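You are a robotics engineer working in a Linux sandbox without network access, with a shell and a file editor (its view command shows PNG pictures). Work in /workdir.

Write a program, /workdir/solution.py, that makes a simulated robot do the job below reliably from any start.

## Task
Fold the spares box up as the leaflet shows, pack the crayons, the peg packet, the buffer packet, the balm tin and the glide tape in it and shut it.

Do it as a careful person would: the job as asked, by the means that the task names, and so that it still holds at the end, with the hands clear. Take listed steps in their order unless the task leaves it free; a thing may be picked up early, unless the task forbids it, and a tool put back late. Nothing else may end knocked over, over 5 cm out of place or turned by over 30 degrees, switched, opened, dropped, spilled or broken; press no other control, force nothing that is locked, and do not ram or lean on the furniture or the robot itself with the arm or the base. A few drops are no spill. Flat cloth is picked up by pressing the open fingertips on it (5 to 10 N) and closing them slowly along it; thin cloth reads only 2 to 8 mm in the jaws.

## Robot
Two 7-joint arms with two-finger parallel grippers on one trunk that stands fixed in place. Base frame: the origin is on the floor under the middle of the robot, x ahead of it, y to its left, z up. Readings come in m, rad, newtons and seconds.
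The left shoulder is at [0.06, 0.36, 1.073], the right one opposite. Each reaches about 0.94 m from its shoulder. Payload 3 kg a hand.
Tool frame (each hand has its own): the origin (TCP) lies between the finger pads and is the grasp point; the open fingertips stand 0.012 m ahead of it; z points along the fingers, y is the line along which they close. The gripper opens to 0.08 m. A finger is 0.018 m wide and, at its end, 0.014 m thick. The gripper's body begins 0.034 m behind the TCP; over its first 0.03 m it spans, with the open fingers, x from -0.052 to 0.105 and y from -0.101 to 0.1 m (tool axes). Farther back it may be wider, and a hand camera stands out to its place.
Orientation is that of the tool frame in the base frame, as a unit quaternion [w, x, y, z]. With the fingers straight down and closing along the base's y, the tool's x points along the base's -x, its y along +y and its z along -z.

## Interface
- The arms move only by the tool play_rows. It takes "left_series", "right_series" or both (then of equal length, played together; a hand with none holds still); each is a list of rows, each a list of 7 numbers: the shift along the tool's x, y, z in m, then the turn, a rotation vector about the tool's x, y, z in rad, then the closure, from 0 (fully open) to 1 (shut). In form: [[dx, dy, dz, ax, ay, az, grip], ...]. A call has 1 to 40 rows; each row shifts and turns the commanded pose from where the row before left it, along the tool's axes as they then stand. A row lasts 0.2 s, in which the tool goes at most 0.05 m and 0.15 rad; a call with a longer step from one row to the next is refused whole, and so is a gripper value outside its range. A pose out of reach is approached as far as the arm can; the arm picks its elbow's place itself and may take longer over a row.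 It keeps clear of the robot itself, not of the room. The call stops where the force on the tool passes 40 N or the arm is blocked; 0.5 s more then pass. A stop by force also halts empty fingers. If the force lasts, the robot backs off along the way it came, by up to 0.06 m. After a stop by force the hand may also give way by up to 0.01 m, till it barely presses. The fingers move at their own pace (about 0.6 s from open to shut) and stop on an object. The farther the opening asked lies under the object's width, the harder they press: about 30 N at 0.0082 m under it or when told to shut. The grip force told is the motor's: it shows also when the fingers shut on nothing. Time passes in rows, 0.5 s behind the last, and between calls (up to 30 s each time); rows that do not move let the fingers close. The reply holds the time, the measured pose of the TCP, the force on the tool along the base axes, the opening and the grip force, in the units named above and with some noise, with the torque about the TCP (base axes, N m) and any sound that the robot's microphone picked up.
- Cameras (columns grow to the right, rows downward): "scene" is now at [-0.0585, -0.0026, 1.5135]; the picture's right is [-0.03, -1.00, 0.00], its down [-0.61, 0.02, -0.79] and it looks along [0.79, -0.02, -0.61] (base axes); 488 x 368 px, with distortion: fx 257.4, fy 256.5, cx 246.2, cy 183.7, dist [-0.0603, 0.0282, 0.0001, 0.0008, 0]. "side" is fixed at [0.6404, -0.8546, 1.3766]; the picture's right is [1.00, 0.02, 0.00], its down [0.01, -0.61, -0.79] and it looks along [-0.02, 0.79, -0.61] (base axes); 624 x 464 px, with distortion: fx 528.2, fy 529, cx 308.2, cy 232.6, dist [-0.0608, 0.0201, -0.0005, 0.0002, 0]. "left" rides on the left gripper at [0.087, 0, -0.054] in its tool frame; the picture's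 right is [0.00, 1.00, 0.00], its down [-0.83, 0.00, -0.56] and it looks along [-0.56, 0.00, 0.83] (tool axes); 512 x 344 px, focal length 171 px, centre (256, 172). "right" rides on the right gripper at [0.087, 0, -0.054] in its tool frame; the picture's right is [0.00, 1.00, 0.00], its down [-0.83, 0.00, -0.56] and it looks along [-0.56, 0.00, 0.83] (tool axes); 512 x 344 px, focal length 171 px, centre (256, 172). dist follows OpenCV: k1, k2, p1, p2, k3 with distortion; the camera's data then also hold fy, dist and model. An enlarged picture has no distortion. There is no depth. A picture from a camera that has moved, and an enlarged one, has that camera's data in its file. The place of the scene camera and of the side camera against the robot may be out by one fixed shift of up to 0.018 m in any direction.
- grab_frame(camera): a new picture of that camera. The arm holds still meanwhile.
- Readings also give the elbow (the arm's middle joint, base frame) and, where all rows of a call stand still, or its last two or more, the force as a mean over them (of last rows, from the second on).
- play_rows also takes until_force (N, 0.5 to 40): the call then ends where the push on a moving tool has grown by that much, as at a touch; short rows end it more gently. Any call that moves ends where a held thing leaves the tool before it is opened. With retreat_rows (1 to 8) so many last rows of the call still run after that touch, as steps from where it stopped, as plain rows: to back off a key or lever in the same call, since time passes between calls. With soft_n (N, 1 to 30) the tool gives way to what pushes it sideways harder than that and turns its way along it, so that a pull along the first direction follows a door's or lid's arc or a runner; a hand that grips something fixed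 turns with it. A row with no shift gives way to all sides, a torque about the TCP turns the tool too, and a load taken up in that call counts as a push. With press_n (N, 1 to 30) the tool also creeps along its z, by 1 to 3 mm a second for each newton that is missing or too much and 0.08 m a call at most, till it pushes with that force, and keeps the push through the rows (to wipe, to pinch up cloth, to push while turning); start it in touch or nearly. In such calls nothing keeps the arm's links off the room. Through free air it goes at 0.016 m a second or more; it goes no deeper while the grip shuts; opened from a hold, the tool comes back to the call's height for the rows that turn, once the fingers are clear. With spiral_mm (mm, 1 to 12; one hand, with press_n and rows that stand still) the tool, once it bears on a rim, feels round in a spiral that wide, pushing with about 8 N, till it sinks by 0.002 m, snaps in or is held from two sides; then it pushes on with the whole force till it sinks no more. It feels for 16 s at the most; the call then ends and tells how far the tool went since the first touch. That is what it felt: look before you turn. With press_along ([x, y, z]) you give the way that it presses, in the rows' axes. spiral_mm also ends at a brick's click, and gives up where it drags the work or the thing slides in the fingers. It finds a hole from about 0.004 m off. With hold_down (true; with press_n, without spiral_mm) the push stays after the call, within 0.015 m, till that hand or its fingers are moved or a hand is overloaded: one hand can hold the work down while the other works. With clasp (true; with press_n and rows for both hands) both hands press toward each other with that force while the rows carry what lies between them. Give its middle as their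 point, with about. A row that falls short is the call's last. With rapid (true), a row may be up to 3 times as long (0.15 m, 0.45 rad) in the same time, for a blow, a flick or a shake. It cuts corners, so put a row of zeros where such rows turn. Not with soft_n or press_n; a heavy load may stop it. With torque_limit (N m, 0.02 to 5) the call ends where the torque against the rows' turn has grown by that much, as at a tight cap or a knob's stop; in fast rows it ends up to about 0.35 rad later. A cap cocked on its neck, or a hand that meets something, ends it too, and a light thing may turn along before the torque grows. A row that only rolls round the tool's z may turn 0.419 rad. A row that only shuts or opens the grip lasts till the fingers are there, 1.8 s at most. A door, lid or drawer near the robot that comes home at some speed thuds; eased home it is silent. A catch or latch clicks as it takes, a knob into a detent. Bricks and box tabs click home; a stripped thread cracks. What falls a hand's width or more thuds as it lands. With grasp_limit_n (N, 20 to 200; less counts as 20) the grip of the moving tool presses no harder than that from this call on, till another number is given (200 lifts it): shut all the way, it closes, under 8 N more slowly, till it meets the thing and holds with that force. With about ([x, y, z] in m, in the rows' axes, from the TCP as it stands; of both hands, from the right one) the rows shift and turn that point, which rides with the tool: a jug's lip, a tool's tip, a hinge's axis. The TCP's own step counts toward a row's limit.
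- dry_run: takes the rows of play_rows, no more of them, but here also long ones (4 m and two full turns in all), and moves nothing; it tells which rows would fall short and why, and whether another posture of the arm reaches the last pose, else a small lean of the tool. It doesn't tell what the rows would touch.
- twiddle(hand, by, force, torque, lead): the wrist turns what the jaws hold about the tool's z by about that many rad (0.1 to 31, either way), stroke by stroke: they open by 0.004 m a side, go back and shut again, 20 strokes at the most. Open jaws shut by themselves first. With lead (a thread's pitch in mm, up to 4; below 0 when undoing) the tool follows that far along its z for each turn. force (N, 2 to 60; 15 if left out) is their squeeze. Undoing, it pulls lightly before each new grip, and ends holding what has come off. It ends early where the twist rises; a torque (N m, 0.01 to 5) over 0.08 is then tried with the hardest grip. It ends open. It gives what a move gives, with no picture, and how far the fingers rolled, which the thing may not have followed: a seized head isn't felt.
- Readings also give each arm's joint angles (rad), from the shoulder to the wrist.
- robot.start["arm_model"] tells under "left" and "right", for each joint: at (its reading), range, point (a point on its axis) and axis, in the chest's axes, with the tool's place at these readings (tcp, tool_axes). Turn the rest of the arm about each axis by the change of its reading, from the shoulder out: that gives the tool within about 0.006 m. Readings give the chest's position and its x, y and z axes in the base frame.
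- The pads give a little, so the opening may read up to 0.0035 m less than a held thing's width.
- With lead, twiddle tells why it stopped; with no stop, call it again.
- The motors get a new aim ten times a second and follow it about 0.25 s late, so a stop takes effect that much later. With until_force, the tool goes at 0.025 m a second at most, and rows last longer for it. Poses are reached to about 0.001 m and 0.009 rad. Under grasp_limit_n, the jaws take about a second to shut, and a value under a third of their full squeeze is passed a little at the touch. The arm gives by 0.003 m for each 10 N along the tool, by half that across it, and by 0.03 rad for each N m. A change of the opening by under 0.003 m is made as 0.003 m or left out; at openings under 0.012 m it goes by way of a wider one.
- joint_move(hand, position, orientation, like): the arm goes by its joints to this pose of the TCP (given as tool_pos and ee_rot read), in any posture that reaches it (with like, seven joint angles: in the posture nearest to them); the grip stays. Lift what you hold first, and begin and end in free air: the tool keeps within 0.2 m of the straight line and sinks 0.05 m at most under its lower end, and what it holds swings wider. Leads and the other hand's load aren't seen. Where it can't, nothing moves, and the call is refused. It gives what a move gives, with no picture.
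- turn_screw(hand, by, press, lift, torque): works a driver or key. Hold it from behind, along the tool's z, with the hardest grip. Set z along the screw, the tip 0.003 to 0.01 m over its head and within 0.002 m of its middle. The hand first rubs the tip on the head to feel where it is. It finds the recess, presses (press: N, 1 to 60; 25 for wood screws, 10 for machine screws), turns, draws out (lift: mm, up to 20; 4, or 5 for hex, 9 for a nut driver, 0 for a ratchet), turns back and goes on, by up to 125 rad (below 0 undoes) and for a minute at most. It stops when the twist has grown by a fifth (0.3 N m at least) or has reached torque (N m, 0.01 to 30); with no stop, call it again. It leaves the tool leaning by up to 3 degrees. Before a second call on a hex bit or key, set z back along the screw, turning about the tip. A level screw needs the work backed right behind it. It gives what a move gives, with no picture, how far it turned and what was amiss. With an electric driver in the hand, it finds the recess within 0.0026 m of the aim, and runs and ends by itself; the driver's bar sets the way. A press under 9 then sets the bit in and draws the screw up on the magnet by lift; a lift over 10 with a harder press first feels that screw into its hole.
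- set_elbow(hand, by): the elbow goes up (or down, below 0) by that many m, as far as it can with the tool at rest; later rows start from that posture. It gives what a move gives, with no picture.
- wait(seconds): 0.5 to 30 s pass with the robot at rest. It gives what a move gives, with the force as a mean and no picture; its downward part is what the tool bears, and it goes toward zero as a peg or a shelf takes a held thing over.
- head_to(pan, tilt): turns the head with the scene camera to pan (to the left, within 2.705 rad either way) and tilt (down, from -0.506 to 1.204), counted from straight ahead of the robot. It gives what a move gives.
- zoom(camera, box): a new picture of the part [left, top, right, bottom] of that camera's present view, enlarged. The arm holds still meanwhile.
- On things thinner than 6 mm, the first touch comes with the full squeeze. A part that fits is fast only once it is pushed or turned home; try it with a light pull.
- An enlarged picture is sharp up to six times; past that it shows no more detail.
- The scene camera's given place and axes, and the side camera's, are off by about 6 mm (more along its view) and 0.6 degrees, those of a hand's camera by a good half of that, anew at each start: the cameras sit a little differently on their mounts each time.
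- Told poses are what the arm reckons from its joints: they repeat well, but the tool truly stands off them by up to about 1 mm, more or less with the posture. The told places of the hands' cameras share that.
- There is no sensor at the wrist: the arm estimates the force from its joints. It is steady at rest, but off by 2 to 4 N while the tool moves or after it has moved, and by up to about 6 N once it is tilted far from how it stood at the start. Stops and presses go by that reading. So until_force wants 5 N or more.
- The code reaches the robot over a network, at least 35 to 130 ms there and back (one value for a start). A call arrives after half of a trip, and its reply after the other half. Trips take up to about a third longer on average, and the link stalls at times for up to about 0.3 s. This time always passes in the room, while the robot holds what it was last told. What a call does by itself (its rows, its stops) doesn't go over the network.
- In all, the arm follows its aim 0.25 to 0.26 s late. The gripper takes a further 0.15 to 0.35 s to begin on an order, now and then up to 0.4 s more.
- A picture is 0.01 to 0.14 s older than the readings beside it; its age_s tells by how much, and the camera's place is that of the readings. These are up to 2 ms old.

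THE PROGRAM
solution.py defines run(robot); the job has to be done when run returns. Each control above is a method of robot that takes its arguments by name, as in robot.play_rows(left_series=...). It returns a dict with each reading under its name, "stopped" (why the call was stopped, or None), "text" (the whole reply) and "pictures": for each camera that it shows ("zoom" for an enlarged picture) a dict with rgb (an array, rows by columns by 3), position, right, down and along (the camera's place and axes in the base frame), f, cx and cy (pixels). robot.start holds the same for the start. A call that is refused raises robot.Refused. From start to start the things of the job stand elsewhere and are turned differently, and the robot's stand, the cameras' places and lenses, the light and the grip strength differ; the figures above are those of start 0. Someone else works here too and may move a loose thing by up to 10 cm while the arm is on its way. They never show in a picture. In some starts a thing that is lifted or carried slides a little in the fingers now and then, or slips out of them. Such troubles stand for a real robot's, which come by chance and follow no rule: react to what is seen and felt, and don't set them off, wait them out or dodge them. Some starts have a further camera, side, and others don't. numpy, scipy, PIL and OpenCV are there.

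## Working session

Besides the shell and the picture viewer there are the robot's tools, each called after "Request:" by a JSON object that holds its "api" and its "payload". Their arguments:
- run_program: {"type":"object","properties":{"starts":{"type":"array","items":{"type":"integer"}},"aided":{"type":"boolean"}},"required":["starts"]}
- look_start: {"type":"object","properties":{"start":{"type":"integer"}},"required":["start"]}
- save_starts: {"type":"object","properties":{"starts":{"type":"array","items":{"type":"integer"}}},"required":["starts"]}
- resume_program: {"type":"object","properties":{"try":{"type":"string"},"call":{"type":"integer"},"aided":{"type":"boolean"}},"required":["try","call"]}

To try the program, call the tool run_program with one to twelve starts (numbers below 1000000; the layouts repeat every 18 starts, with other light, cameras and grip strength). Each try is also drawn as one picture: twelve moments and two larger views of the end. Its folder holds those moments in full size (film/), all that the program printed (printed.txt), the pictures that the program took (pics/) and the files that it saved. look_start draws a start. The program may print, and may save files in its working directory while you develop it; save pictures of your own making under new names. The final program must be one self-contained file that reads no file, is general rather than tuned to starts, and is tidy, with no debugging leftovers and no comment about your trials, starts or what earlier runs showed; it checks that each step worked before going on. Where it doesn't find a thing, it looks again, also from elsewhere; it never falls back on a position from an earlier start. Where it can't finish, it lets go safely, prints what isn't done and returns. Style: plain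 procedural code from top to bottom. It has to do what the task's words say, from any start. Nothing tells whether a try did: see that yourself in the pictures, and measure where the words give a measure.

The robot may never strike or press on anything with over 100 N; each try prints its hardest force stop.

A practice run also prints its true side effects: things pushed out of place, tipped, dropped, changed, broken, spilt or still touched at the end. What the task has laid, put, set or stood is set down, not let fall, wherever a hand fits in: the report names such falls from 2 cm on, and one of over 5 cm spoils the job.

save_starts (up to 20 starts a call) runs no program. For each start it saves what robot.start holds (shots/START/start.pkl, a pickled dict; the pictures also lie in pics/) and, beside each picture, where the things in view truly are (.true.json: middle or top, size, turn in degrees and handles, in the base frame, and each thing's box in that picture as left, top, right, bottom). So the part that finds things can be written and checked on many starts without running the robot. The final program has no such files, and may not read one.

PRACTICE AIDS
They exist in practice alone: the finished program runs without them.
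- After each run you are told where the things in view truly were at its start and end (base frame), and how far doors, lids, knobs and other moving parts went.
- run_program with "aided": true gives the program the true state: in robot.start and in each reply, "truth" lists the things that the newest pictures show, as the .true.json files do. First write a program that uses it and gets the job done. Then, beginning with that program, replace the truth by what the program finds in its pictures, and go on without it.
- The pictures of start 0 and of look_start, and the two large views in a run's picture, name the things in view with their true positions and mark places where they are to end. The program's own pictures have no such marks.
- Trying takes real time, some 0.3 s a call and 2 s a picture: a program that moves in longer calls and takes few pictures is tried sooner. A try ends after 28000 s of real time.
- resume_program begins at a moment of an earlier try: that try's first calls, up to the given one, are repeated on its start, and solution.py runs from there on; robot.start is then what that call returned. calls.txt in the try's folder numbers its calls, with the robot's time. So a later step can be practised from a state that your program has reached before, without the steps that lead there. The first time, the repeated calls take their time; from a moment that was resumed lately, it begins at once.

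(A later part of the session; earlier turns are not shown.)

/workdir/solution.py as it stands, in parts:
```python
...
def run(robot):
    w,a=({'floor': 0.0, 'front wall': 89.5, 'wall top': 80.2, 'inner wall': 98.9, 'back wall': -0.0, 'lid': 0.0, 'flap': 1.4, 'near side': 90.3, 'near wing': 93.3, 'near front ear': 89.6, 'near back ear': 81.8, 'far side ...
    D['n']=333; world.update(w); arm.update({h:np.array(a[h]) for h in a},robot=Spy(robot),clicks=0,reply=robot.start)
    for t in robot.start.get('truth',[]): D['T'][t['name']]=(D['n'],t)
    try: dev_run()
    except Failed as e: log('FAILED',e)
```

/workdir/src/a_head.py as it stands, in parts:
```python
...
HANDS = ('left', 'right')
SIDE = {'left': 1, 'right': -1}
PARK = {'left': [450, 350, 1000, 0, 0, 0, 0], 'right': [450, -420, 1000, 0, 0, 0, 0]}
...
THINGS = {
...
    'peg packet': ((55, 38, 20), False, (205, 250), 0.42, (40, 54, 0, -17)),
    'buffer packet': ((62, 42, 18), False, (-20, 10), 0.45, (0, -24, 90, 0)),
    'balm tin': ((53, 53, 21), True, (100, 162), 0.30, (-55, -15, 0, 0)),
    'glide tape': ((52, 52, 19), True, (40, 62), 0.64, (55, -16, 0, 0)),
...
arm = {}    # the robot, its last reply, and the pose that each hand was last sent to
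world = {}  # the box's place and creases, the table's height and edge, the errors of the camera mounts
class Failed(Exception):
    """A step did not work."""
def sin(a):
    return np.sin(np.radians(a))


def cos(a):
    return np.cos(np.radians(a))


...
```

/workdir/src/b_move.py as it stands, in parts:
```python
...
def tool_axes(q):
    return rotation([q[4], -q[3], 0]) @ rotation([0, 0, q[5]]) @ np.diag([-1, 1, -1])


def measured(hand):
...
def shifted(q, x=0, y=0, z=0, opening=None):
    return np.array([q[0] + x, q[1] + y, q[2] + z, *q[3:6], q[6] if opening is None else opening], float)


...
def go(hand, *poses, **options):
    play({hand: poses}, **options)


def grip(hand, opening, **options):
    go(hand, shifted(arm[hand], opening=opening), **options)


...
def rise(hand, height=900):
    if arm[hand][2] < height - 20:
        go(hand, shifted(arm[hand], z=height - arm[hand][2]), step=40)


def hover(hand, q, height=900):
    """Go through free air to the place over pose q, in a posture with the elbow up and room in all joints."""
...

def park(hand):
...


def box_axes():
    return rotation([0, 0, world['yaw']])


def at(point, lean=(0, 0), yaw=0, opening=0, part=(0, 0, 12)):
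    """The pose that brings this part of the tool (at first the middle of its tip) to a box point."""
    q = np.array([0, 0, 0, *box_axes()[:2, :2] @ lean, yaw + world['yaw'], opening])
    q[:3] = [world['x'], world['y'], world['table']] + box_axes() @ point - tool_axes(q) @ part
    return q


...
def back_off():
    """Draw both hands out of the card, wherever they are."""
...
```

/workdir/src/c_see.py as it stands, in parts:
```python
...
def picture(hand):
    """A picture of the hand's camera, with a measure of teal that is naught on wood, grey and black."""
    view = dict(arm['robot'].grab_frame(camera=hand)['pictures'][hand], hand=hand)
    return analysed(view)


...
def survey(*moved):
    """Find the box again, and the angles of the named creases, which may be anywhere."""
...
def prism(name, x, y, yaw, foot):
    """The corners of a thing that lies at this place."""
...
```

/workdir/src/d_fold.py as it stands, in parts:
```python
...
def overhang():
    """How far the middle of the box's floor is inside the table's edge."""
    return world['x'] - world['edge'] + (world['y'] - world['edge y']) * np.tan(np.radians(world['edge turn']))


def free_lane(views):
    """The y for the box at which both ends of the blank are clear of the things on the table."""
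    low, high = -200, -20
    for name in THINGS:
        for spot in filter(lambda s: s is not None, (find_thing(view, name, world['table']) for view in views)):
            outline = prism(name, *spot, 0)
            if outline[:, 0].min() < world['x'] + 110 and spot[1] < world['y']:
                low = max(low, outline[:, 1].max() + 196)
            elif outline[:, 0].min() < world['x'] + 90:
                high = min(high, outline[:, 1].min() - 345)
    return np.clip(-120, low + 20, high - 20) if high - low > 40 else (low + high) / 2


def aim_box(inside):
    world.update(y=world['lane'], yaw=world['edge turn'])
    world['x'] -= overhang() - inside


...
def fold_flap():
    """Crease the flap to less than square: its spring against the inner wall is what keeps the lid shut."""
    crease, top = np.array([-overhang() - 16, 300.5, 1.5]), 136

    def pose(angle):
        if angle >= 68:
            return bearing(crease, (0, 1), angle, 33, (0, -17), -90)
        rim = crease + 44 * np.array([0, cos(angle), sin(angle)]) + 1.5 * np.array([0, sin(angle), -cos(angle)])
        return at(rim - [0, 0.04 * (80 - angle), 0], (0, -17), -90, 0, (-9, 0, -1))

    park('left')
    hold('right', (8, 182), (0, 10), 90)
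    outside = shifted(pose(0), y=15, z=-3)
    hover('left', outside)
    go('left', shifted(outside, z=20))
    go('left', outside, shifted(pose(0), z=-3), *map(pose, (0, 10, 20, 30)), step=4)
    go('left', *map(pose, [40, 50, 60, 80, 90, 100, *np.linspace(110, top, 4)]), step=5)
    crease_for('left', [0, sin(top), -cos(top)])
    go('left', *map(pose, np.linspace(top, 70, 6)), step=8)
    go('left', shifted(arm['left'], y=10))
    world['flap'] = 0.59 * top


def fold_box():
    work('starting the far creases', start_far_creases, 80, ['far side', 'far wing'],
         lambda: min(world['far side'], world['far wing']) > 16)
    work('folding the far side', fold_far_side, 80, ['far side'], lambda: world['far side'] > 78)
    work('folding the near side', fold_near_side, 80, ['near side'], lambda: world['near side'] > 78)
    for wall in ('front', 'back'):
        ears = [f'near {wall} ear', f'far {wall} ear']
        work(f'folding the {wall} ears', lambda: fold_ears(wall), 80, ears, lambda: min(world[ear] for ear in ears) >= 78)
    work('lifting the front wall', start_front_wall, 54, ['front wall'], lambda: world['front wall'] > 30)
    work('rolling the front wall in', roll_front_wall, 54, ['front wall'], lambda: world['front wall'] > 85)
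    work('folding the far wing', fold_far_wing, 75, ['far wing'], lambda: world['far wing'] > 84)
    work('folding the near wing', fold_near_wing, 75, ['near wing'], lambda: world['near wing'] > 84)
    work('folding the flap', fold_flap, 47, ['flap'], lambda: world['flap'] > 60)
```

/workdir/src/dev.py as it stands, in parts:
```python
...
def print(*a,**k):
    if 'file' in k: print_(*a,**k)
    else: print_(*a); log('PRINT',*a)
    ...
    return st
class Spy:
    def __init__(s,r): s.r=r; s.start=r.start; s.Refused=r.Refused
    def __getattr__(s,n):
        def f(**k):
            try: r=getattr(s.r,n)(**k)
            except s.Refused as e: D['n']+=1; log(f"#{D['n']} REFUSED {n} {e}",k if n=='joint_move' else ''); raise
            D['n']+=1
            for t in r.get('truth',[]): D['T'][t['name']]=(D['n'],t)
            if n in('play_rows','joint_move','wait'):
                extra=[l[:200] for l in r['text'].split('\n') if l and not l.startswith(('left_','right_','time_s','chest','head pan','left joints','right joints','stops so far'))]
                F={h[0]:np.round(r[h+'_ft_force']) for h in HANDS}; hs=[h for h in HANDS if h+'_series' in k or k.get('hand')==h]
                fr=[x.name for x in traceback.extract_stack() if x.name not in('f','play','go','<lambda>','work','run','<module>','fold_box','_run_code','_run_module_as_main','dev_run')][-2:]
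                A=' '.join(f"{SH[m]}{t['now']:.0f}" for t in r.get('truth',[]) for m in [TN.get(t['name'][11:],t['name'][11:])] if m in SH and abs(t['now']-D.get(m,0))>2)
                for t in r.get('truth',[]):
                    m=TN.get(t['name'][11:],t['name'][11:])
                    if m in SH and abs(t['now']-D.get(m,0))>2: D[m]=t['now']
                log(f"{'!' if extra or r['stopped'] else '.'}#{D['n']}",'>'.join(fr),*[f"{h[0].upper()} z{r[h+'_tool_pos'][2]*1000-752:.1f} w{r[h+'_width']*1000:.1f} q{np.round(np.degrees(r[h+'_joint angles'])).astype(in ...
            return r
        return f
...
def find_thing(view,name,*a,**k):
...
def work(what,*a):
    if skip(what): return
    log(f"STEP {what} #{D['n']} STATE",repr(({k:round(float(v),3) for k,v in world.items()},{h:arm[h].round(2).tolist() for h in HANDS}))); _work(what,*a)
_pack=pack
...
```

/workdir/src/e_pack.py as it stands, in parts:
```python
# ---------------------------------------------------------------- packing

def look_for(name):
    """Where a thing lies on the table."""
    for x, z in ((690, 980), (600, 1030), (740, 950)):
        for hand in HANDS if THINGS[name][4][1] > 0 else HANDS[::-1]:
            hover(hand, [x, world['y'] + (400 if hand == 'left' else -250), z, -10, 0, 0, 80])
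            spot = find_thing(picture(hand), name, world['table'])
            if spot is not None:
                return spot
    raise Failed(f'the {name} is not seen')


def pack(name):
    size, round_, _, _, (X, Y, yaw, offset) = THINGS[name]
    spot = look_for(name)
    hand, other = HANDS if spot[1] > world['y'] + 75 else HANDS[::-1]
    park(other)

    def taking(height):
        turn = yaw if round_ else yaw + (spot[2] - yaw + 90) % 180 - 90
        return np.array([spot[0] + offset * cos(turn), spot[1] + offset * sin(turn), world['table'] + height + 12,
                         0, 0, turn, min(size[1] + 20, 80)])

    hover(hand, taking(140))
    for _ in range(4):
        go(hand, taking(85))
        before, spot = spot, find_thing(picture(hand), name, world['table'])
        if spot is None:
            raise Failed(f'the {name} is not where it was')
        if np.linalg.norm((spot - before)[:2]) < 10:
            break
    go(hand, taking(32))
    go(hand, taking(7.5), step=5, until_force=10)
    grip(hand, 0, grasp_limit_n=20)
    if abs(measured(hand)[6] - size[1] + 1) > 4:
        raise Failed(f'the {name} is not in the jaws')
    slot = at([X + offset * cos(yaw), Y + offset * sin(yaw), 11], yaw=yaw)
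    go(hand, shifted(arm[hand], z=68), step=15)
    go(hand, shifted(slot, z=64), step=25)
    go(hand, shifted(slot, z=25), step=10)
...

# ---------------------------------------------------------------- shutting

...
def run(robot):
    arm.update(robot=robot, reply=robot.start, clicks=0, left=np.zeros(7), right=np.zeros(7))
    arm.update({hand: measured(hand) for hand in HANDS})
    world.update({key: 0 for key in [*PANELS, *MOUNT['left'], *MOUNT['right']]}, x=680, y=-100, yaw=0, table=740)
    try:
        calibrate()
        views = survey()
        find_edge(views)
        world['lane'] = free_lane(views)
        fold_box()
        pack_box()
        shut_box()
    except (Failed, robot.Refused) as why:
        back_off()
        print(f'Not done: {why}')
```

```bash
cd /workdir && python3 - <<'E'
p='src/d_fold.py'; s=open(p).read()
s=s.replace("np.array([-overhang() - 16, 300.5, 1.5]), 136","np.array([-overhang() - 21, 300.5, 1.5]), 139")
s=s.replace("fold_flap, 47,","fold_flap, 42,")
s=s.replace("""    go('left', shifted(outside, z=20))
""","""    go('left', shifted(outside, z=30))
""")
open(p,'w').write(s)
p='src/e_pack.py'; s=open(p).read()
a=s.index("# ---------------------------------------------------------------- shutting")
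s='''# ---------------------------------------------------------------- packing

def in_box_frame(points):
    return (np.array(points)[..., :2] - [world['x'], world['y']]) @ box_axes()[:2, :2]


def foot_at(spot):
    """The height of what a thing lies on: the card or the table."""
    X, Y = in_box_frame(spot)
    return world['table'] + (3 if abs(X) < 96 and -86 < Y < 300 else 0)


def spot_of(hand, name):
    view = picture(hand)
    spot = find_thing(view, name, world['table'])
    return spot if spot is None or foot_at(spot) == world['table'] else find_thing(view, name, foot_at(spot))


def look_for(name):
    """Where a thing lies: on the table at either end of the box, or in the box."""
    looks = [('left', 690, 400), ('right', 690, -250)][::1 if THINGS[name][4][1] > 0 else -1]
    for height in (240, 300):
        for hand, x, y in [looks[0], ('right', world['x'] + 30, 0), ('left', world['x'] + 90, 190), looks[1]]:
            park('left' if hand == 'right' else 'right')
            hover(hand, [x, world['y'] + y, world['table'] + height, -10, 0, 0, 80])
            spot = spot_of(hand, name)
            if spot is not None:
                return spot
    raise Failed(f'the {name} is not seen')


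def take(hand, name, spot, grasp):
    """Look at a thing from close by, grip it at the pose that `grasp` gives for its place, and lift it a little."""
    hover(hand, shifted(grasp(spot), z=140))
    for _ in range(4):
        go(hand, shifted(grasp(spot), z=70))
        before, spot = spot, spot_of(hand, name)
        if spot is None or np.linalg.norm((spot - before)[:2]) > 40:
            raise Failed(f'the {name} is not where it was')
        if np.linalg.norm((spot - before)[:2]) < 8:
            break
    go(hand, shifted(grasp(spot), z=24))
    go(hand, grasp(spot), step=5, until_force=10)
    if arm['reply']['stopped']:
        raise Failed(f'the fingers have met something beside the {name}')
    grip(hand, 0, grasp_limit_n=20)
    if np.abs(measured(hand)[6] + 1 - np.array(THINGS[name][0][:2])).min() > 5:
        raise Failed(f'the {name} is not in the jaws')
    go(hand, shifted(arm[hand], z=28), step=10)


def set_down(hand, pose):
    go(hand, shifted(pose, z=25), step=10)
    go(hand, pose, step=4, until_force=7)
    grip(hand, measured(hand)[6] + 7)
    go(hand, shifted(arm[hand], z=70), step=10)


def grasp_pose(spot, turn, lean, offset, opening):
    """Fingers beside a thing, `offset` from its middle in the direction `turn`, and leaning that way."""
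    way = np.array([cos(turn), sin(turn)])
    q = np.array([0, 0, 0, *lean * way, turn, min(opening, 80)])
    q[:3] = [*spot[:2] + offset * way, foot_at(spot) + 12.5] - 7 * tool_axes(q)[:, 2]
    return q


def fetch(hand, name, spot, outward):
    """Take a thing that is too far off for an upright hand with a leaning one, and set it down nearer."""
    size, round_ = THINGS[name][:2]

    def grasp(place):
        pitch = 90 if size[0] < 70 else 180
        turn = outward if round_ else outward + (place[2] - outward + pitch / 2) % pitch - pitch / 2
        camera_up = SIDE[hand] * (turn - outward) > -25
        q = grasp_pose(place, turn, 38 if camera_up else 20, 0, 80)
        q[5] -= 180 * SIDE[hand] * camera_up
        return q

    def room(place):
        return min([110] + [np.linalg.norm(place - s[:2]) for n, s in world['things'].items() if n != name])

    place = max((np.array([x, SIDE[hand] * y]) for x in (760, 700, 640) for y in (340, 410, 480)), key=room)
    take(hand, name, spot, grasp)
    lifted = np.r_[place, arm[hand][2:]]
    go(hand, lifted, step=20)
    set_down(hand, shifted(lifted, z=-27.5))


def put(hand, name, spot):
    """Carry a thing to its place in the box."""
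    size, round_, _, _, (X, Y, yaw, offset) = THINGS[name]
    yaw *= -SIDE[hand]

    def grasp(place):
        return grasp_pose(place, yaw if round_ else yaw + (place[2] - yaw + 90) % 180 - 90, 0, offset, size[1] + 20)

    take(hand, name, spot, grasp)
    slot = at([X + offset * cos(yaw), Y + offset * sin(yaw), 11], yaw=yaw)
    inland = np.r_[at([45, Y, 11])[:3], slot[3:]]
    go(hand, shifted(arm[hand], z=36), step=15)
    go(hand, shifted(inland, z=60), shifted(slot, z=60), step=25)
    set_down(hand, slot)


def well_placed(name, spot):
    """Whether a thing lies near its own place, and clear of where the wings and the flap come down."""
    X, Y = in_box_frame(prism(name, *spot, 0)).T
    return np.linalg.norm(in_box_frame(spot) - THINGS[name][4][:2]) < 12 and np.abs(X).max() < 88 and Y.min() > -66


def pack(name):
    spot = look_for(name)
    for _ in range(6):
        if well_placed(name, spot):
            world['things'].pop(name, None)
            return
        hand, other = HANDS if spot[1] > world['y'] + 130 else HANDS[::-1]
        reach = spot[:2] - [60, 360 * SIDE[hand]]
        park(other)
        try:
            if np.linalg.norm(reach) > 775 or spot[0] > 815:
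                fetch(hand, name, spot, np.degrees(np.arctan2(reach[1], reach[0])))
            else:
                put(hand, name, spot)
        except Failed as why:
            print(f'Broke off while packing the {name}: {why}')
            back_off()
        rise(hand)
        spot = spot_of(hand, name)
        if spot is None:
            spot = look_for(name)
    raise Failed(f'the {name} is not in the box')


def pack_box():
    for name in THINGS:
        pack(name)
    survey()


'''+s[a:]
s=s.replace("""        world['lane'] = free_lane(views)
""","""        world['things'] = {name: spot for view in views for name in THINGS
                           if (spot := find_thing(view, name, world['table'])) is not None}
        world['lane'] = free_lane()
""")
open(p,'w').write(s)
p='src/d_fold.py'; s=open(p).read()
a=s.index("def free_lane"); b=s.index("def aim_box")
s=s[:a]+'''def free_lane():
    """The y for the box at which both ends of the blank are clear of the things on the table."""
    low, high = -200, -20
    for name, spot in world['things'].items():
        x, y, _ = prism(name, *spot, 0).T
        if x.min() < world['x'] + 110 and spot[1] < world['y']:
            low = max(low, y.max() + 196)
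        elif x.min() < world['x'] + 90:
            high = min(high, y.min() - 345)
    return np.clip(-120, low + 20, high - 20) if high - low > 40 else (low + high) / 2


'''+s[b:]
open(p,'w').write(s)
p='src/b_move.py'; s=open(p).read()
s=s.replace("""def park(hand):
    hover(hand, shifted(PARK[hand], opening=arm[hand][6]))
""","""def park(hand):
    if np.linalg.norm((arm[hand] - PARK[hand])[:6]) > 10:
        hover(hand, shifted(PARK[hand], opening=arm[hand][6]))
""")
open(p,'w').write(s)
for p in ('src/dev.py','R'):
    s=open(p).read()
    s=s.replace("{k:round(float(v),3) for k,v in world.items()}","dump_world()").replace("{dump_world()}","dump_world()")
    if p=='R': s=s.replace("world.update(w);","world.update(w); world['things']={{k:np.array(v) for k,v in w.get('things',{{}}).items()}};")
    else: s=s.replace("class Spy:","def dump_world(): return {k:({n:p.round(1).tolist() for n,p in v.items()} if k=='things' else round(float(v),3)) for k,v in world.items()}\nclass Spy:")
    open(p,'w').write(s)
E
grep -n dump_world R | cut -c1-150; ./R 063_start4 'pack crayons' truth rest
```

```text
10:def mark(what): log(f"STEP {{what}} #{{D['n']}} STATE",repr((dump_world(),{{h:arm[h].round(2).tolist() for h in HANDS}})))
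063_start4 398
```

Request:
{"api": "resume_program", "payload": {"try": "063_start4", "call": 398, "aided": true}}

```text
start 4: the program ran to its end; ended at 1092 s after 172 calls; force stops 1, the hardest at 56 N; side effects: none; picture: runs/064_start4/film.png
truly, at the start (base frame, m): spares box middle [0.715, -0.099, 0.741], turned 2.0 degrees; crayons middle [0.679, 0.3, 0.749], turned 12.0 degrees; spares box inside top [0.715, -0.097, 0.743], turned 2.0 degrees; peg packet middle [0.84, 0.289, 0.75], turned -74.0 degrees; buffer packet middle [0.594, -0.396, 0.749], turned -84.0 degrees; balm tin middle [0.715, -0.377, 0.75], turned -99.0 degrees; glide tape middle [0.896, -0.306, 0.749], turned -77.0 degrees; spares box left front ear middle [0.597, -0.215, 0.741], turned to -0.0 degrees (shut 90.0, open 0.0); spares box left lid wing middle [0.595, 0.12, 0.741], turned to 0.0 degrees (shut 90.0, open 0.0); spares box left side middle [0.593, -0.103, 0.741], turned to 0.0 degrees (shut 90.0, open 0.0); spares box lid flap middle [0.703, 0.223, 0.741], turned to 0.0 degrees (shut 90.0, open 0.0); spares box wall top middle [0.72, -0.24, 0.741], turned to -0.0 degrees (shut 90.0, open 0.0); spares box inner wall middle [0.721, -0.268, 0.741], turned to -0.0 degrees (shut 90.0, open 0.0); spares box front wall middle [0.719, -0.211, 0.741], turned to -0.0 degrees (shut 90.0, open 0.0); spares box lid middle [0.707, 0.121, 0.741], turned to 0.0 degrees (shut 90.0, open 0.0); spares box left back ear middle [0.589, 0.009, 0.741], turned to 0.0 degrees (shut 90.0, open 0.0)
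truly, at the end (base frame, m): spares box middle [0.646, -0.123, 0.741], turned -5.0 degrees; crayons middle [0.612, -0.064, 0.752], turned -6.0 degrees; spares box inside top [0.646, -0.121, 0.743], turned -5.0 degrees; peg packet middle [0.689, -0.073, 0.753], turned -5.0 degrees; buffer packet middle [0.645, -0.147, 0.752], turned -96.0 degrees; balm tin middle [0.59, -0.133, 0.753], turned -104.0 degrees; spares box wall top middle [0.638, -0.206, 0.793], turned to 80.2 degrees (shut 90.0, open 0.0); spares box lid flap middle [0.639, -0.197, 0.787], turned to 90.7 degrees (shut 90.0, open 0.0); spares box front wall middle [0.638, -0.209, 0.767], turned to 89.5 degrees (shut 90.0, open 0.0); spares box inner wall middle [0.639, -0.202, 0.769], turned to 98.9 degrees (shut 90.0, open 0.0); spares box lid middle [0.647, -0.115, 0.8], turned to 87.5 degrees (shut 90.0, open 0.0); spares box right lid wing middle [0.737, -0.129, 0.781], turned to 91.8 degrees (shut 90.0, open 0.0); spares box right side middle [0.742, -0.132, 0.767], turned to 89.5 degrees (shut 90.0, open 0.0); spares box back wall middle [0.654, -0.035, 0.767], turned to 87.1 degrees (shut 90.0, open 0.0); spares box left lid wing middle [0.556, -0.112, 0.781], turned to 92.8 degrees (shut 90.0, open 0.0); spares box right back ear middle [0.722, -0.046, 0.767], turned to 89.4 degrees (shut 90.0, open 0.0)
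truly, parts that move: spares box left front ear turns from 90 (shut) to 0 (open) degrees: -0 at the start, -0 to 89.6 on the way, 89.6 at the end; spares box left lid wing turns from 90 (shut) to 0 (open) degrees: 0 at the start, 0 to 92.9 on the way, 92.8 at the end; spares box left side turns from 90 (shut) to 0 (open) degrees: 0 at the start, 0 to 90.3 on the way, 90 at the end; spares box lid flap turns from 90 (shut) to 0 (open) degrees: 0 at the start, 0 to 137.1 on the way, 90.7 at the end; spares box wall top turns from 90 (shut) to 0 (open) degrees: -0 at the start, -0 to 80.2 on the way, 80.2 at the end; spares box inner wall turns from 90 (shut) to 0 (open) degrees: -0 at the start, -0 to 98.9 on the way, 98.9 at the end; spares box front wall turns from 90 (shut) to 0 (open) degrees: -0 at the start, -0 to 89.6 on the way, 89.5 at the end; spares box lid turns from 90 (shut) to 0 (open) degrees: 0 at the start, 0 to 91.9 on the way, 87.5 at the end
Broke off while packing the glide tape: the glide tape is not where it was
```

```bash
cd /workdir && ./M . 200
```

```text
== runs/064_start4
STEP pack crayons #398
THING crayons [679. 300. 12.] None
THING crayons [679. 300. 12.] [0.6 1.1 0.8]
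THING crayons [526. -65. -1.] [1.8 2.4 0.4]
THING crayons [526. -65. -1.] [1.4 2.6 0.6]
STEP pack peg packet #417
THING peg packet [840. 289. -74.] [4.7 2.4 3.6]
THING peg packet [840. 289. -74.] [-0.1 2.6 0.1]
THING peg packet [765. 340. -74.] [0.1 2.1 0. ]
THING peg packet [765. 340. -74.] [ 0.6 1.9 -0.3]
THING peg packet [604. -67. 0.] [ 3.3 1.5 -0.4]
THING peg packet [604. -67. 0.] [ 1.3 1.7 -0.3]
STEP pack buffer packet #450
THING buffer packet [ 594. -396. -84.] [-0.7 0.8 -0.6]
THING buffer packet [ 594. -396. -84.] [-1.3 1.5 -0.9]
THING buffer packet [ 567. -145. -90.] [-4.3 3.5 -0.3]
THING buffer packet [ 567. -145. -90.] [-3.7 4.2 -1.5]
STEP pack balm tin #469
THING balm tin [ 715. -377. -99.] [ 0.8 0.6 -72.3]
THING balm tin [ 715. -377. -99.] [ 0.4 1. -81.8]
THING balm tin [ 511. -136. -99.] [ 1.8 0.8 -71.9]
THING balm tin [ 511. -136. -99.] [ 1. 0.9 -86.5]
STEP pack glide tape #488
THING glide tape [ 896. -306. -77.] [ 1.8 1.2 82.9]
THING glide tape [ 865. -343. -77.] [ 6.1 11.3 73.4]
PRINT Broke off while packing the glide tape: the glide tape is not where it was
THING glide tape [ 853. -358. -77.] [-2.4 0. 80.1]
THING glide tape [ 853. -358. -77.] [-2.8 0.8 88.5]
THING glide tape [ 764. -340. -77.] [ -3. 0.4 -89.9]
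THING glide tape [ 764. -340. -77.] [-1.1 1. 76.3]
THING glide tape [ 621. -137. -77.] None
THING glide tape [ 621. -137. -77.] None
SEE #534 True 614/649 1s [ 565.9 -119.3 -0.1] err[ 0. 1.2 -0.2] sN=90 sF=90 eNf=90 eFf=90 eNb=82 eFb=81 h1=90 h2=80(-28) h3=99 h4=0(-3) h5=-0(+3) fl=81 wN=93 wF=92 in=46
STEP shutting the lid #534
SEE #560 True 661/710 2s [ 576.4 -113.5 -5.3] err[ 0.5 2.6 -0.1] sN=90 sF=90 eNf=90 eFf=90 eNb=89 eFb=89 h1=90 h2=80 h3=99 h4=87 h5=90(-3) fl=89 wN=93 wF=92 in=56
STEP pushing the box back #560
SEE #570 True 665/667 1s [ 645.4 -122.9 -5.6] err[-0.5 -0. -0.2] sN=90 sF=90 eNf=90 eFf=90 eNb=89 eFb=89 h1=90(-6) h2=80 h3=99 h4=87 h5=88 fl=91 wN=93 wF=92 in=126
```

```bash
cd /workdir && ls && wc -l src/*.py && cat B M N R && cat src/a_head.py src/b_move.py
```

```text
B
L
M
N
R
col.py
kin.py
lib0.py
lib1.py
lib2.py
mont.py
ops.py
pics
runs
shots
solution.py
src
start0
vis.py
w
   75 src/a_head.py
  163 src/b_move.py
  301 src/c_see.py
  292 src/d_fold.py
   86 src/dev.py
  215 src/e_pack.py
 1132 total
#!/bin/bash
# B truth|vis|final
cd /workdir; cat src/a_head.py src/b_move.py src/c_see.py src/d_fold.py src/e_pack.py > solution.py
[ $1 = final ] && exit
cat src/dev.py >> solution.py; [ $1 = truth ] && echo "USE_TRUTH=True" >> solution.py || echo "USE_TRUTH=False" >> solution.py
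#!/bin/bash
# summary of the latest run(s): M [pattern] [width]
n=$(ls runs | sort | tail -1 | cut -d_ -f1)
for d in runs/${n}_*; do echo "== $d"; grep -v '^\.' $d/log.txt | sed -e 's/ STATE.*//' -e 's/  */ /g' -e 's/the force on the tool passed its limit/F/' -e 's/; the commanded pose.*//' | grep -E "${1:-.}" | cut -c1-${2:-230}; done
#!/bin/bash
# N run from to [width]: per-call details
sed -e 's/ STATE.*//' -e 's/  */ /g' -e 's/the force on the tool passed its limit/F/' -e 's/; the commanded pose.*//' -e 's/\[ /[/g' -e 's/\. / /g' -e 's/\.\]/]/g' runs/$1/log.txt | awk -v a=$2 -v b=$3 '{ if (match($0,/#[0-9]+/)) n=substr($0,RSTART+1,RLENGTH-1)+0; if (n>=a && n<=b) print }' | grep -v viewpoints | cut -c1-${4:-170}
#!/usr/bin/env python3
# R run step-pattern truth|vis 'code'  : build a solution that resumes at that STEP
import sys,re,subprocess,textwrap
run,pat,mode=sys.argv[1:4]; code=sys.argv[4] if len(sys.argv)>4 else sys.stdin.read()
l=[l for l in open(f'/workdir/runs/{run}/log.txt') if l.startswith('STEP') and re.search(pat,l.split('STATE')[0])][0]
if code=='rest': code=f"D['from']={pat!r}\nfold_box(); pack_box(); shut_box()"
n=int(re.search(r'#(\d+)',l)[1]); st=l.split('STATE')[1].strip()
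subprocess.run(['/workdir/B',mode])
open('/workdir/solution.py','a').write(f'''
def mark(what): log(f"STEP {{what}} #{{D['n']}} STATE",repr((dump_world(),{{h:arm[h].round(2).tolist() for h in HANDS}})))
def dev_run():
{textwrap.indent(textwrap.dedent(code).strip(),'    ')}
def run(robot):
    w,a={st}
    D['n']={n}; world.update(w); world['things']={{k:np.array(v) for k,v in w.get('things',{{}}).items()}}; arm.update({{h:np.array(a[h]) for h in a}},robot=Spy(robot),clicks=0,reply=robot.start)
    for t in robot.start.get('truth',[]): D['T'][t['name']]=(D['n'],t)
    try: dev_run()
    except Failed as e: log('FAILED',e)
''')
print(run,n)
"""Fold the spares box up, pack the five things in it and shut it.

Lengths are in mm, angles in degrees. A pose is [x, y, z, lean in x, lean in y, yaw, opening].
Box points are (X, Y, height over the table) from the middle of its floor: X away from the robot,
Y toward the lid. Folded card springs back, so each crease is bent well past its final angle.
"""
import cv2
import numpy as np
from scipy.ndimage import map_coordinates
from scipy.optimize import least_squares, minimize
from scipy.spatial.transform import Rotation

HANDS = ('left', 'right')
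SIDE = {'left': 1, 'right': -1}
PARK = {'left': [450, 350, 1000, 0, 0, 0, 0], 'right': [450, -420, 1000, 0, 0, 0, 0]}
MOUNT = {hand: [f'{hand} {k}' for k in ('dx', 'dy', 'dz', 'rx', 'ry', 'rz')] for hand in HANDS}


def across(*half):
    """The outline that is made of these corners and their mirror images."""
    return [*half, *[(-x, y) for x, y in half[::-1]]]


# The flat blank. Name: the panel that it hangs on, and its outline, which begins with the crease.
PANELS = {
    'floor': (None, across((96.3, -86.5), (96.3, 86.5))),
    'front wall': ('floor', [(-97.3, -86.5), (97.3, -86.5), (97.3, -137.7), (-97.3, -137.7)]),
    'wall top': ('front wall', [(-93.6, -137.7), (93.6, -137.7), (93.3, -144.5), (-93.3, -144.5)]),
    'inner wall': ('wall top', [(-93.3, -144.5), (93.3, -144.5), (90.3, -192.8), (-90.3, -192.8)]),
    'back wall': ('floor', [(-96, 86.5), (96, 86.5), (96, 137.6), (-96, 137.6)]),
    'lid': ('back wall', [(-92.3, 137.6), (92.3, 137.6), (92.3, 300.5), (-92.3, 300.5)]),
    'flap': ('lid', [(-87, 300.5), (87, 300.5), (75, 344.2), (-75, 344.2)]),
}
for end, s in (('near', -1), ('far', 1)):
    PANELS[f'{end} side'] = ('floor', [(s * x, y) for x, y in ((96.3, -83), (96.3, 83), (146.8, 83), (146.8, -83))])
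    PANELS[f'{end} wing'] = ('lid', [(s * x, y) for x, y in (
        (92.3, 145.5), (92.3, 295), (134.5, 279), (134.5, 193), (122, 167), (107, 151))])
    for wall, e in (('front', -1), ('back', 1)):
        PANELS[f'{end} {wall} ear'] = (f'{end} side', [(s * x, e * y) for x, y in (
            (99, 83), (145, 83), (145, 122), (135, 142.3), (99, 142.3))])

# Name: size, whether it is round, hues (degrees), least saturation, then its place in the box:
# X and Y of its middle, the hand's yaw there, and how far along the thing from its middle it is gripped.
THINGS = {
    'crayons': ((85, 30, 18), False, (13, 31), 0.55, (-39, 56, 0, 18)),
    'peg packet': ((55, 38, 20), False, (205, 250), 0.42, (40, 54, 0, -17)),
    'buffer packet': ((62, 42, 18), False, (-20, 10), 0.45, (0, -24, 90, 0)),
    'balm tin': ((53, 53, 21), True, (100, 162), 0.30, (-55, -15, 0, 0)),
    'glide tape': ((52, 52, 19), True, (40, 62), 0.64, (55, -16, 0, 0)),
}

arm = {}    # the robot, its last reply, and the pose that each hand was last sent to
world = {}  # the box's place and creases, the table's height and edge, the errors of the camera mounts


class Failed(Exception):
    """A step did not work."""


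def sin(a):
    return np.sin(np.radians(a))


def cos(a):
    return np.cos(np.radians(a))


def rotation(vector):
    return Rotation.from_rotvec(vector, degrees=True).as_matrix()


def unit(v):
    return v / np.linalg.norm(v, axis=-1, keepdims=True)


# ---------------------------------------------------------------- moving

def tool_axes(q):
    return rotation([q[4], -q[3], 0]) @ rotation([0, 0, q[5]]) @ np.diag([-1, 1, -1])


def measured(hand):
    reply = arm['reply']
    axes = Rotation.from_quat(np.roll(reply[hand + '_ee_rot'], -1)).as_matrix()
    aside = max(np.hypot(*axes[:2, 2]), 1e-9)
    lean = axes[:2, 2] / aside * np.degrees(np.arctan2(aside, -axes[2, 2]))
    spin = tool_axes([0, 0, 0, *lean, 0]).T @ axes
    near = arm[hand][5]
    yaw = near + (180 - np.degrees(np.arctan2(spin[1, 0], spin[0, 0])) - near) % 360 - 180
    return np.array([*1000 * np.array(reply[hand + '_tool_pos']), *lean, yaw, 1000 * reply[hand + '_width']])


def force(hand):
    return np.array(arm['reply'][hand + '_ft_force'])


def shifted(q, x=0, y=0, z=0, opening=None):
    return np.array([q[0] + x, q[1] + y, q[2] + z, *q[3:6], q[6] if opening is None else opening], float)


def play(ways, step=30, **options):
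    """Take each hand through its list of poses, with at most `step` mm and 8 degrees a row."""
    ways = {hand: np.vstack([arm[hand], way]) for hand, way in ways.items()}
    legs = np.diff(list(ways.values()), axis=1)
    counts = np.maximum(np.linalg.norm(legs[..., :3], axis=2) / step, np.linalg.norm(legs[..., 3:6], axis=2) / 8)
    counts = np.maximum(np.ceil(counts.max(axis=0) - 1e-6), 1).astype(int)
    rows = {hand: [] for hand in ways}
    for hand, way in ways.items():
        for begin, finish, count in zip(way, way[1:], counts):
            poses = np.linspace(begin, finish, count + 1)
            for a, b in zip(poses, poses[1:]):
                back = tool_axes(a).T
                turn = Rotation.from_matrix(back @ tool_axes(b)).as_rotvec()
                rows[hand].append(np.r_[back @ (b - a)[:3] / 1000, turn, np.clip(1 - b[6] / 80, 0, 1)].tolist())
    short = False
    for i in range(0, counts.sum(), 40):
        reply = arm['reply'] = arm['robot'].play_rows(**{h + '_series': rows[h][i:i + 40] for h in ways}, **options)
        arm['clicks'] += reply['text'].count('click')
        short = short or 'out of reach' in reply['text'] or 'would meet' in reply['text']
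        if reply['stopped']:
            break
    for hand, way in ways.items():
        arm[hand] = way[-1].copy()
    if reply['stopped'] or short:
        missed = max(np.linalg.norm((measured(hand) - arm[hand])[:3]) for hand in ways)
        for hand in HANDS if reply['stopped'] else ways:
            arm[hand][:6] = measured(hand)[:6]
        if 'until_force' not in options and (reply['stopped'] or missed > 8):
            raise Failed(reply['stopped'] or 'a pose is out of reach')


def go(hand, *poses, **options):
    play({hand: poses}, **options)


def grip(hand, opening, **options):
    go(hand, shifted(arm[hand], opening=opening), **options)


def wait(seconds):
    arm['reply'] = arm['robot'].wait(seconds=seconds)


def rise(hand, height=900):
    if arm[hand][2] < height - 20:
        go(hand, shifted(arm[hand], z=height - arm[hand][2]), step=40)


def hover(hand, q, height=900):
    """Go through free air to the place over pose q, in a posture with the elbow up and room in all joints."""
    rise(hand, height)
    if abs(q[6] - arm[hand][6]) > 2:
        grip(hand, q[6])
    q = shifted(q, z=max(height - q[2], 0))
    wrist = q[:3] - 200 * tool_axes(q)[:, 2]
    inward = np.arctan2(360 - SIDE[hand] * wrist[1], wrist[0] - 60)
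    roll = np.clip(inward + SIDE[hand] * np.radians(q[5]), -3.6, 2.0)
    try:
        arm['reply'] = arm['robot'].joint_move(
            hand=hand, position=(q[:3] / 1000).tolist(), like=[float(inward), 0.2, 0, 2, 0, 1, float(roll)],
            orientation=np.roll(Rotation.from_matrix(tool_axes(q)).as_quat(), 1).tolist())
    except arm['robot'].Refused:
        go(hand, q, step=40)
        return
    arm[hand] = q
    if arm['reply']['stopped']:
        arm[hand][:6] = measured(hand)[:6]
        raise Failed(arm['reply']['stopped'])


def park(hand):
    if np.linalg.norm((arm[hand] - PARK[hand])[:6]) > 10:
        hover(hand, shifted(PARK[hand], opening=arm[hand][6]))


def box_axes():
    return rotation([0, 0, world['yaw']])


def at(point, lean=(0, 0), yaw=0, opening=0, part=(0, 0, 12)):
    """The pose that brings this part of the tool (at first the middle of its tip) to a box point."""
    q = np.array([0, 0, 0, *box_axes()[:2, :2] @ lean, yaw + world['yaw'], opening])
    q[:3] = [world['x'], world['y'], world['table']] + box_axes() @ point - tool_axes(q) @ part
    return q


def lowest_at(point, lean, yaw, opening=0):
    """As `at`, but the fingers' lowest corner has the point's height."""
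    q = at(point, lean, yaw, opening)
    return shifted(q, z=np.abs(tool_axes(q)[2, :2]) @ [9, opening / 2 + 14])


def bearing(crease, outward, angle, radius, lean, yaw):
    """The pose of shut fingers that bear on a panel's outer face, `radius` from its crease."""
    along = np.array([*cos(angle) * np.array(outward), sin(angle)])
    normal = np.array([*sin(angle) * np.array(outward), -cos(angle)])
    into = -tool_axes(at(crease, lean, yaw)).T @ box_axes() @ normal
    corner = [9, 14] * np.clip(4 * into[:2], -1, 1)
    return at(crease + radius * along + 1.5 * normal, lean, yaw, 0, (*corner, 12))


def hold(hand, spot, lean, yaw, opening=56, push=22, top=3):
    """Press the card down with the fingertips, and leave the hand so."""
    def over(height):
        return lowest_at([*spot, top + height], lean, yaw, opening)

    hover(hand, over(130))
    go(hand, over(60), over(12), step=40)
    go(hand, over(3), step=4)
    idle = force(hand)
    sag = np.r_[unit(over(0)[:2] - [60, 360 * SIDE[hand]]) / 4, 1]
    go(hand, shifted(over(0), *-7 * sag), step=4)
    for _ in range(2):
        felt = force(hand) - idle
        deeper = np.clip((push - felt[2]) / 2.6, -4, 4)
        go(hand, shifted(arm[hand], *np.r_[np.clip(felt[:2] / 5, -2, 2), 0] - deeper * sag), step=4)


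def crease_for(hand, normal, seconds=8):
    """Make up for the arm's give against a panel with this outward normal, and let the crease set."""
    goal, normal = arm[hand][:3].copy(), box_axes() @ normal
    for _ in range(3):
        if np.linalg.norm(force(hand)) < 20:
            go(hand, shifted(arm[hand], *normal * np.clip((goal - measured(hand)[:3]) @ normal, -5, 5)), step=3)
    wait(seconds)


def back_off():
    """Draw both hands out of the card, wherever they are."""
    arm.update({hand: measured(hand) for hand in HANDS})
    low = [hand for hand in HANDS if arm[hand][2] < 880]
    for hand in sorted(low, key=lambda h: force(h)[2]):
        grip(hand, min(arm[hand][6] + 14, 80), until_force=40)
        go(hand, shifted(arm[hand], *-55 * tool_axes(arm[hand])[:, 2]), step=10, until_force=30)
    for hand in sorted(low, key=lambda h: np.hypot(*arm[h][3:5])):
        go(hand, shifted(arm[hand], y=30 * SIDE[hand], z=930 - arm[hand][2]), until_force=30)
```

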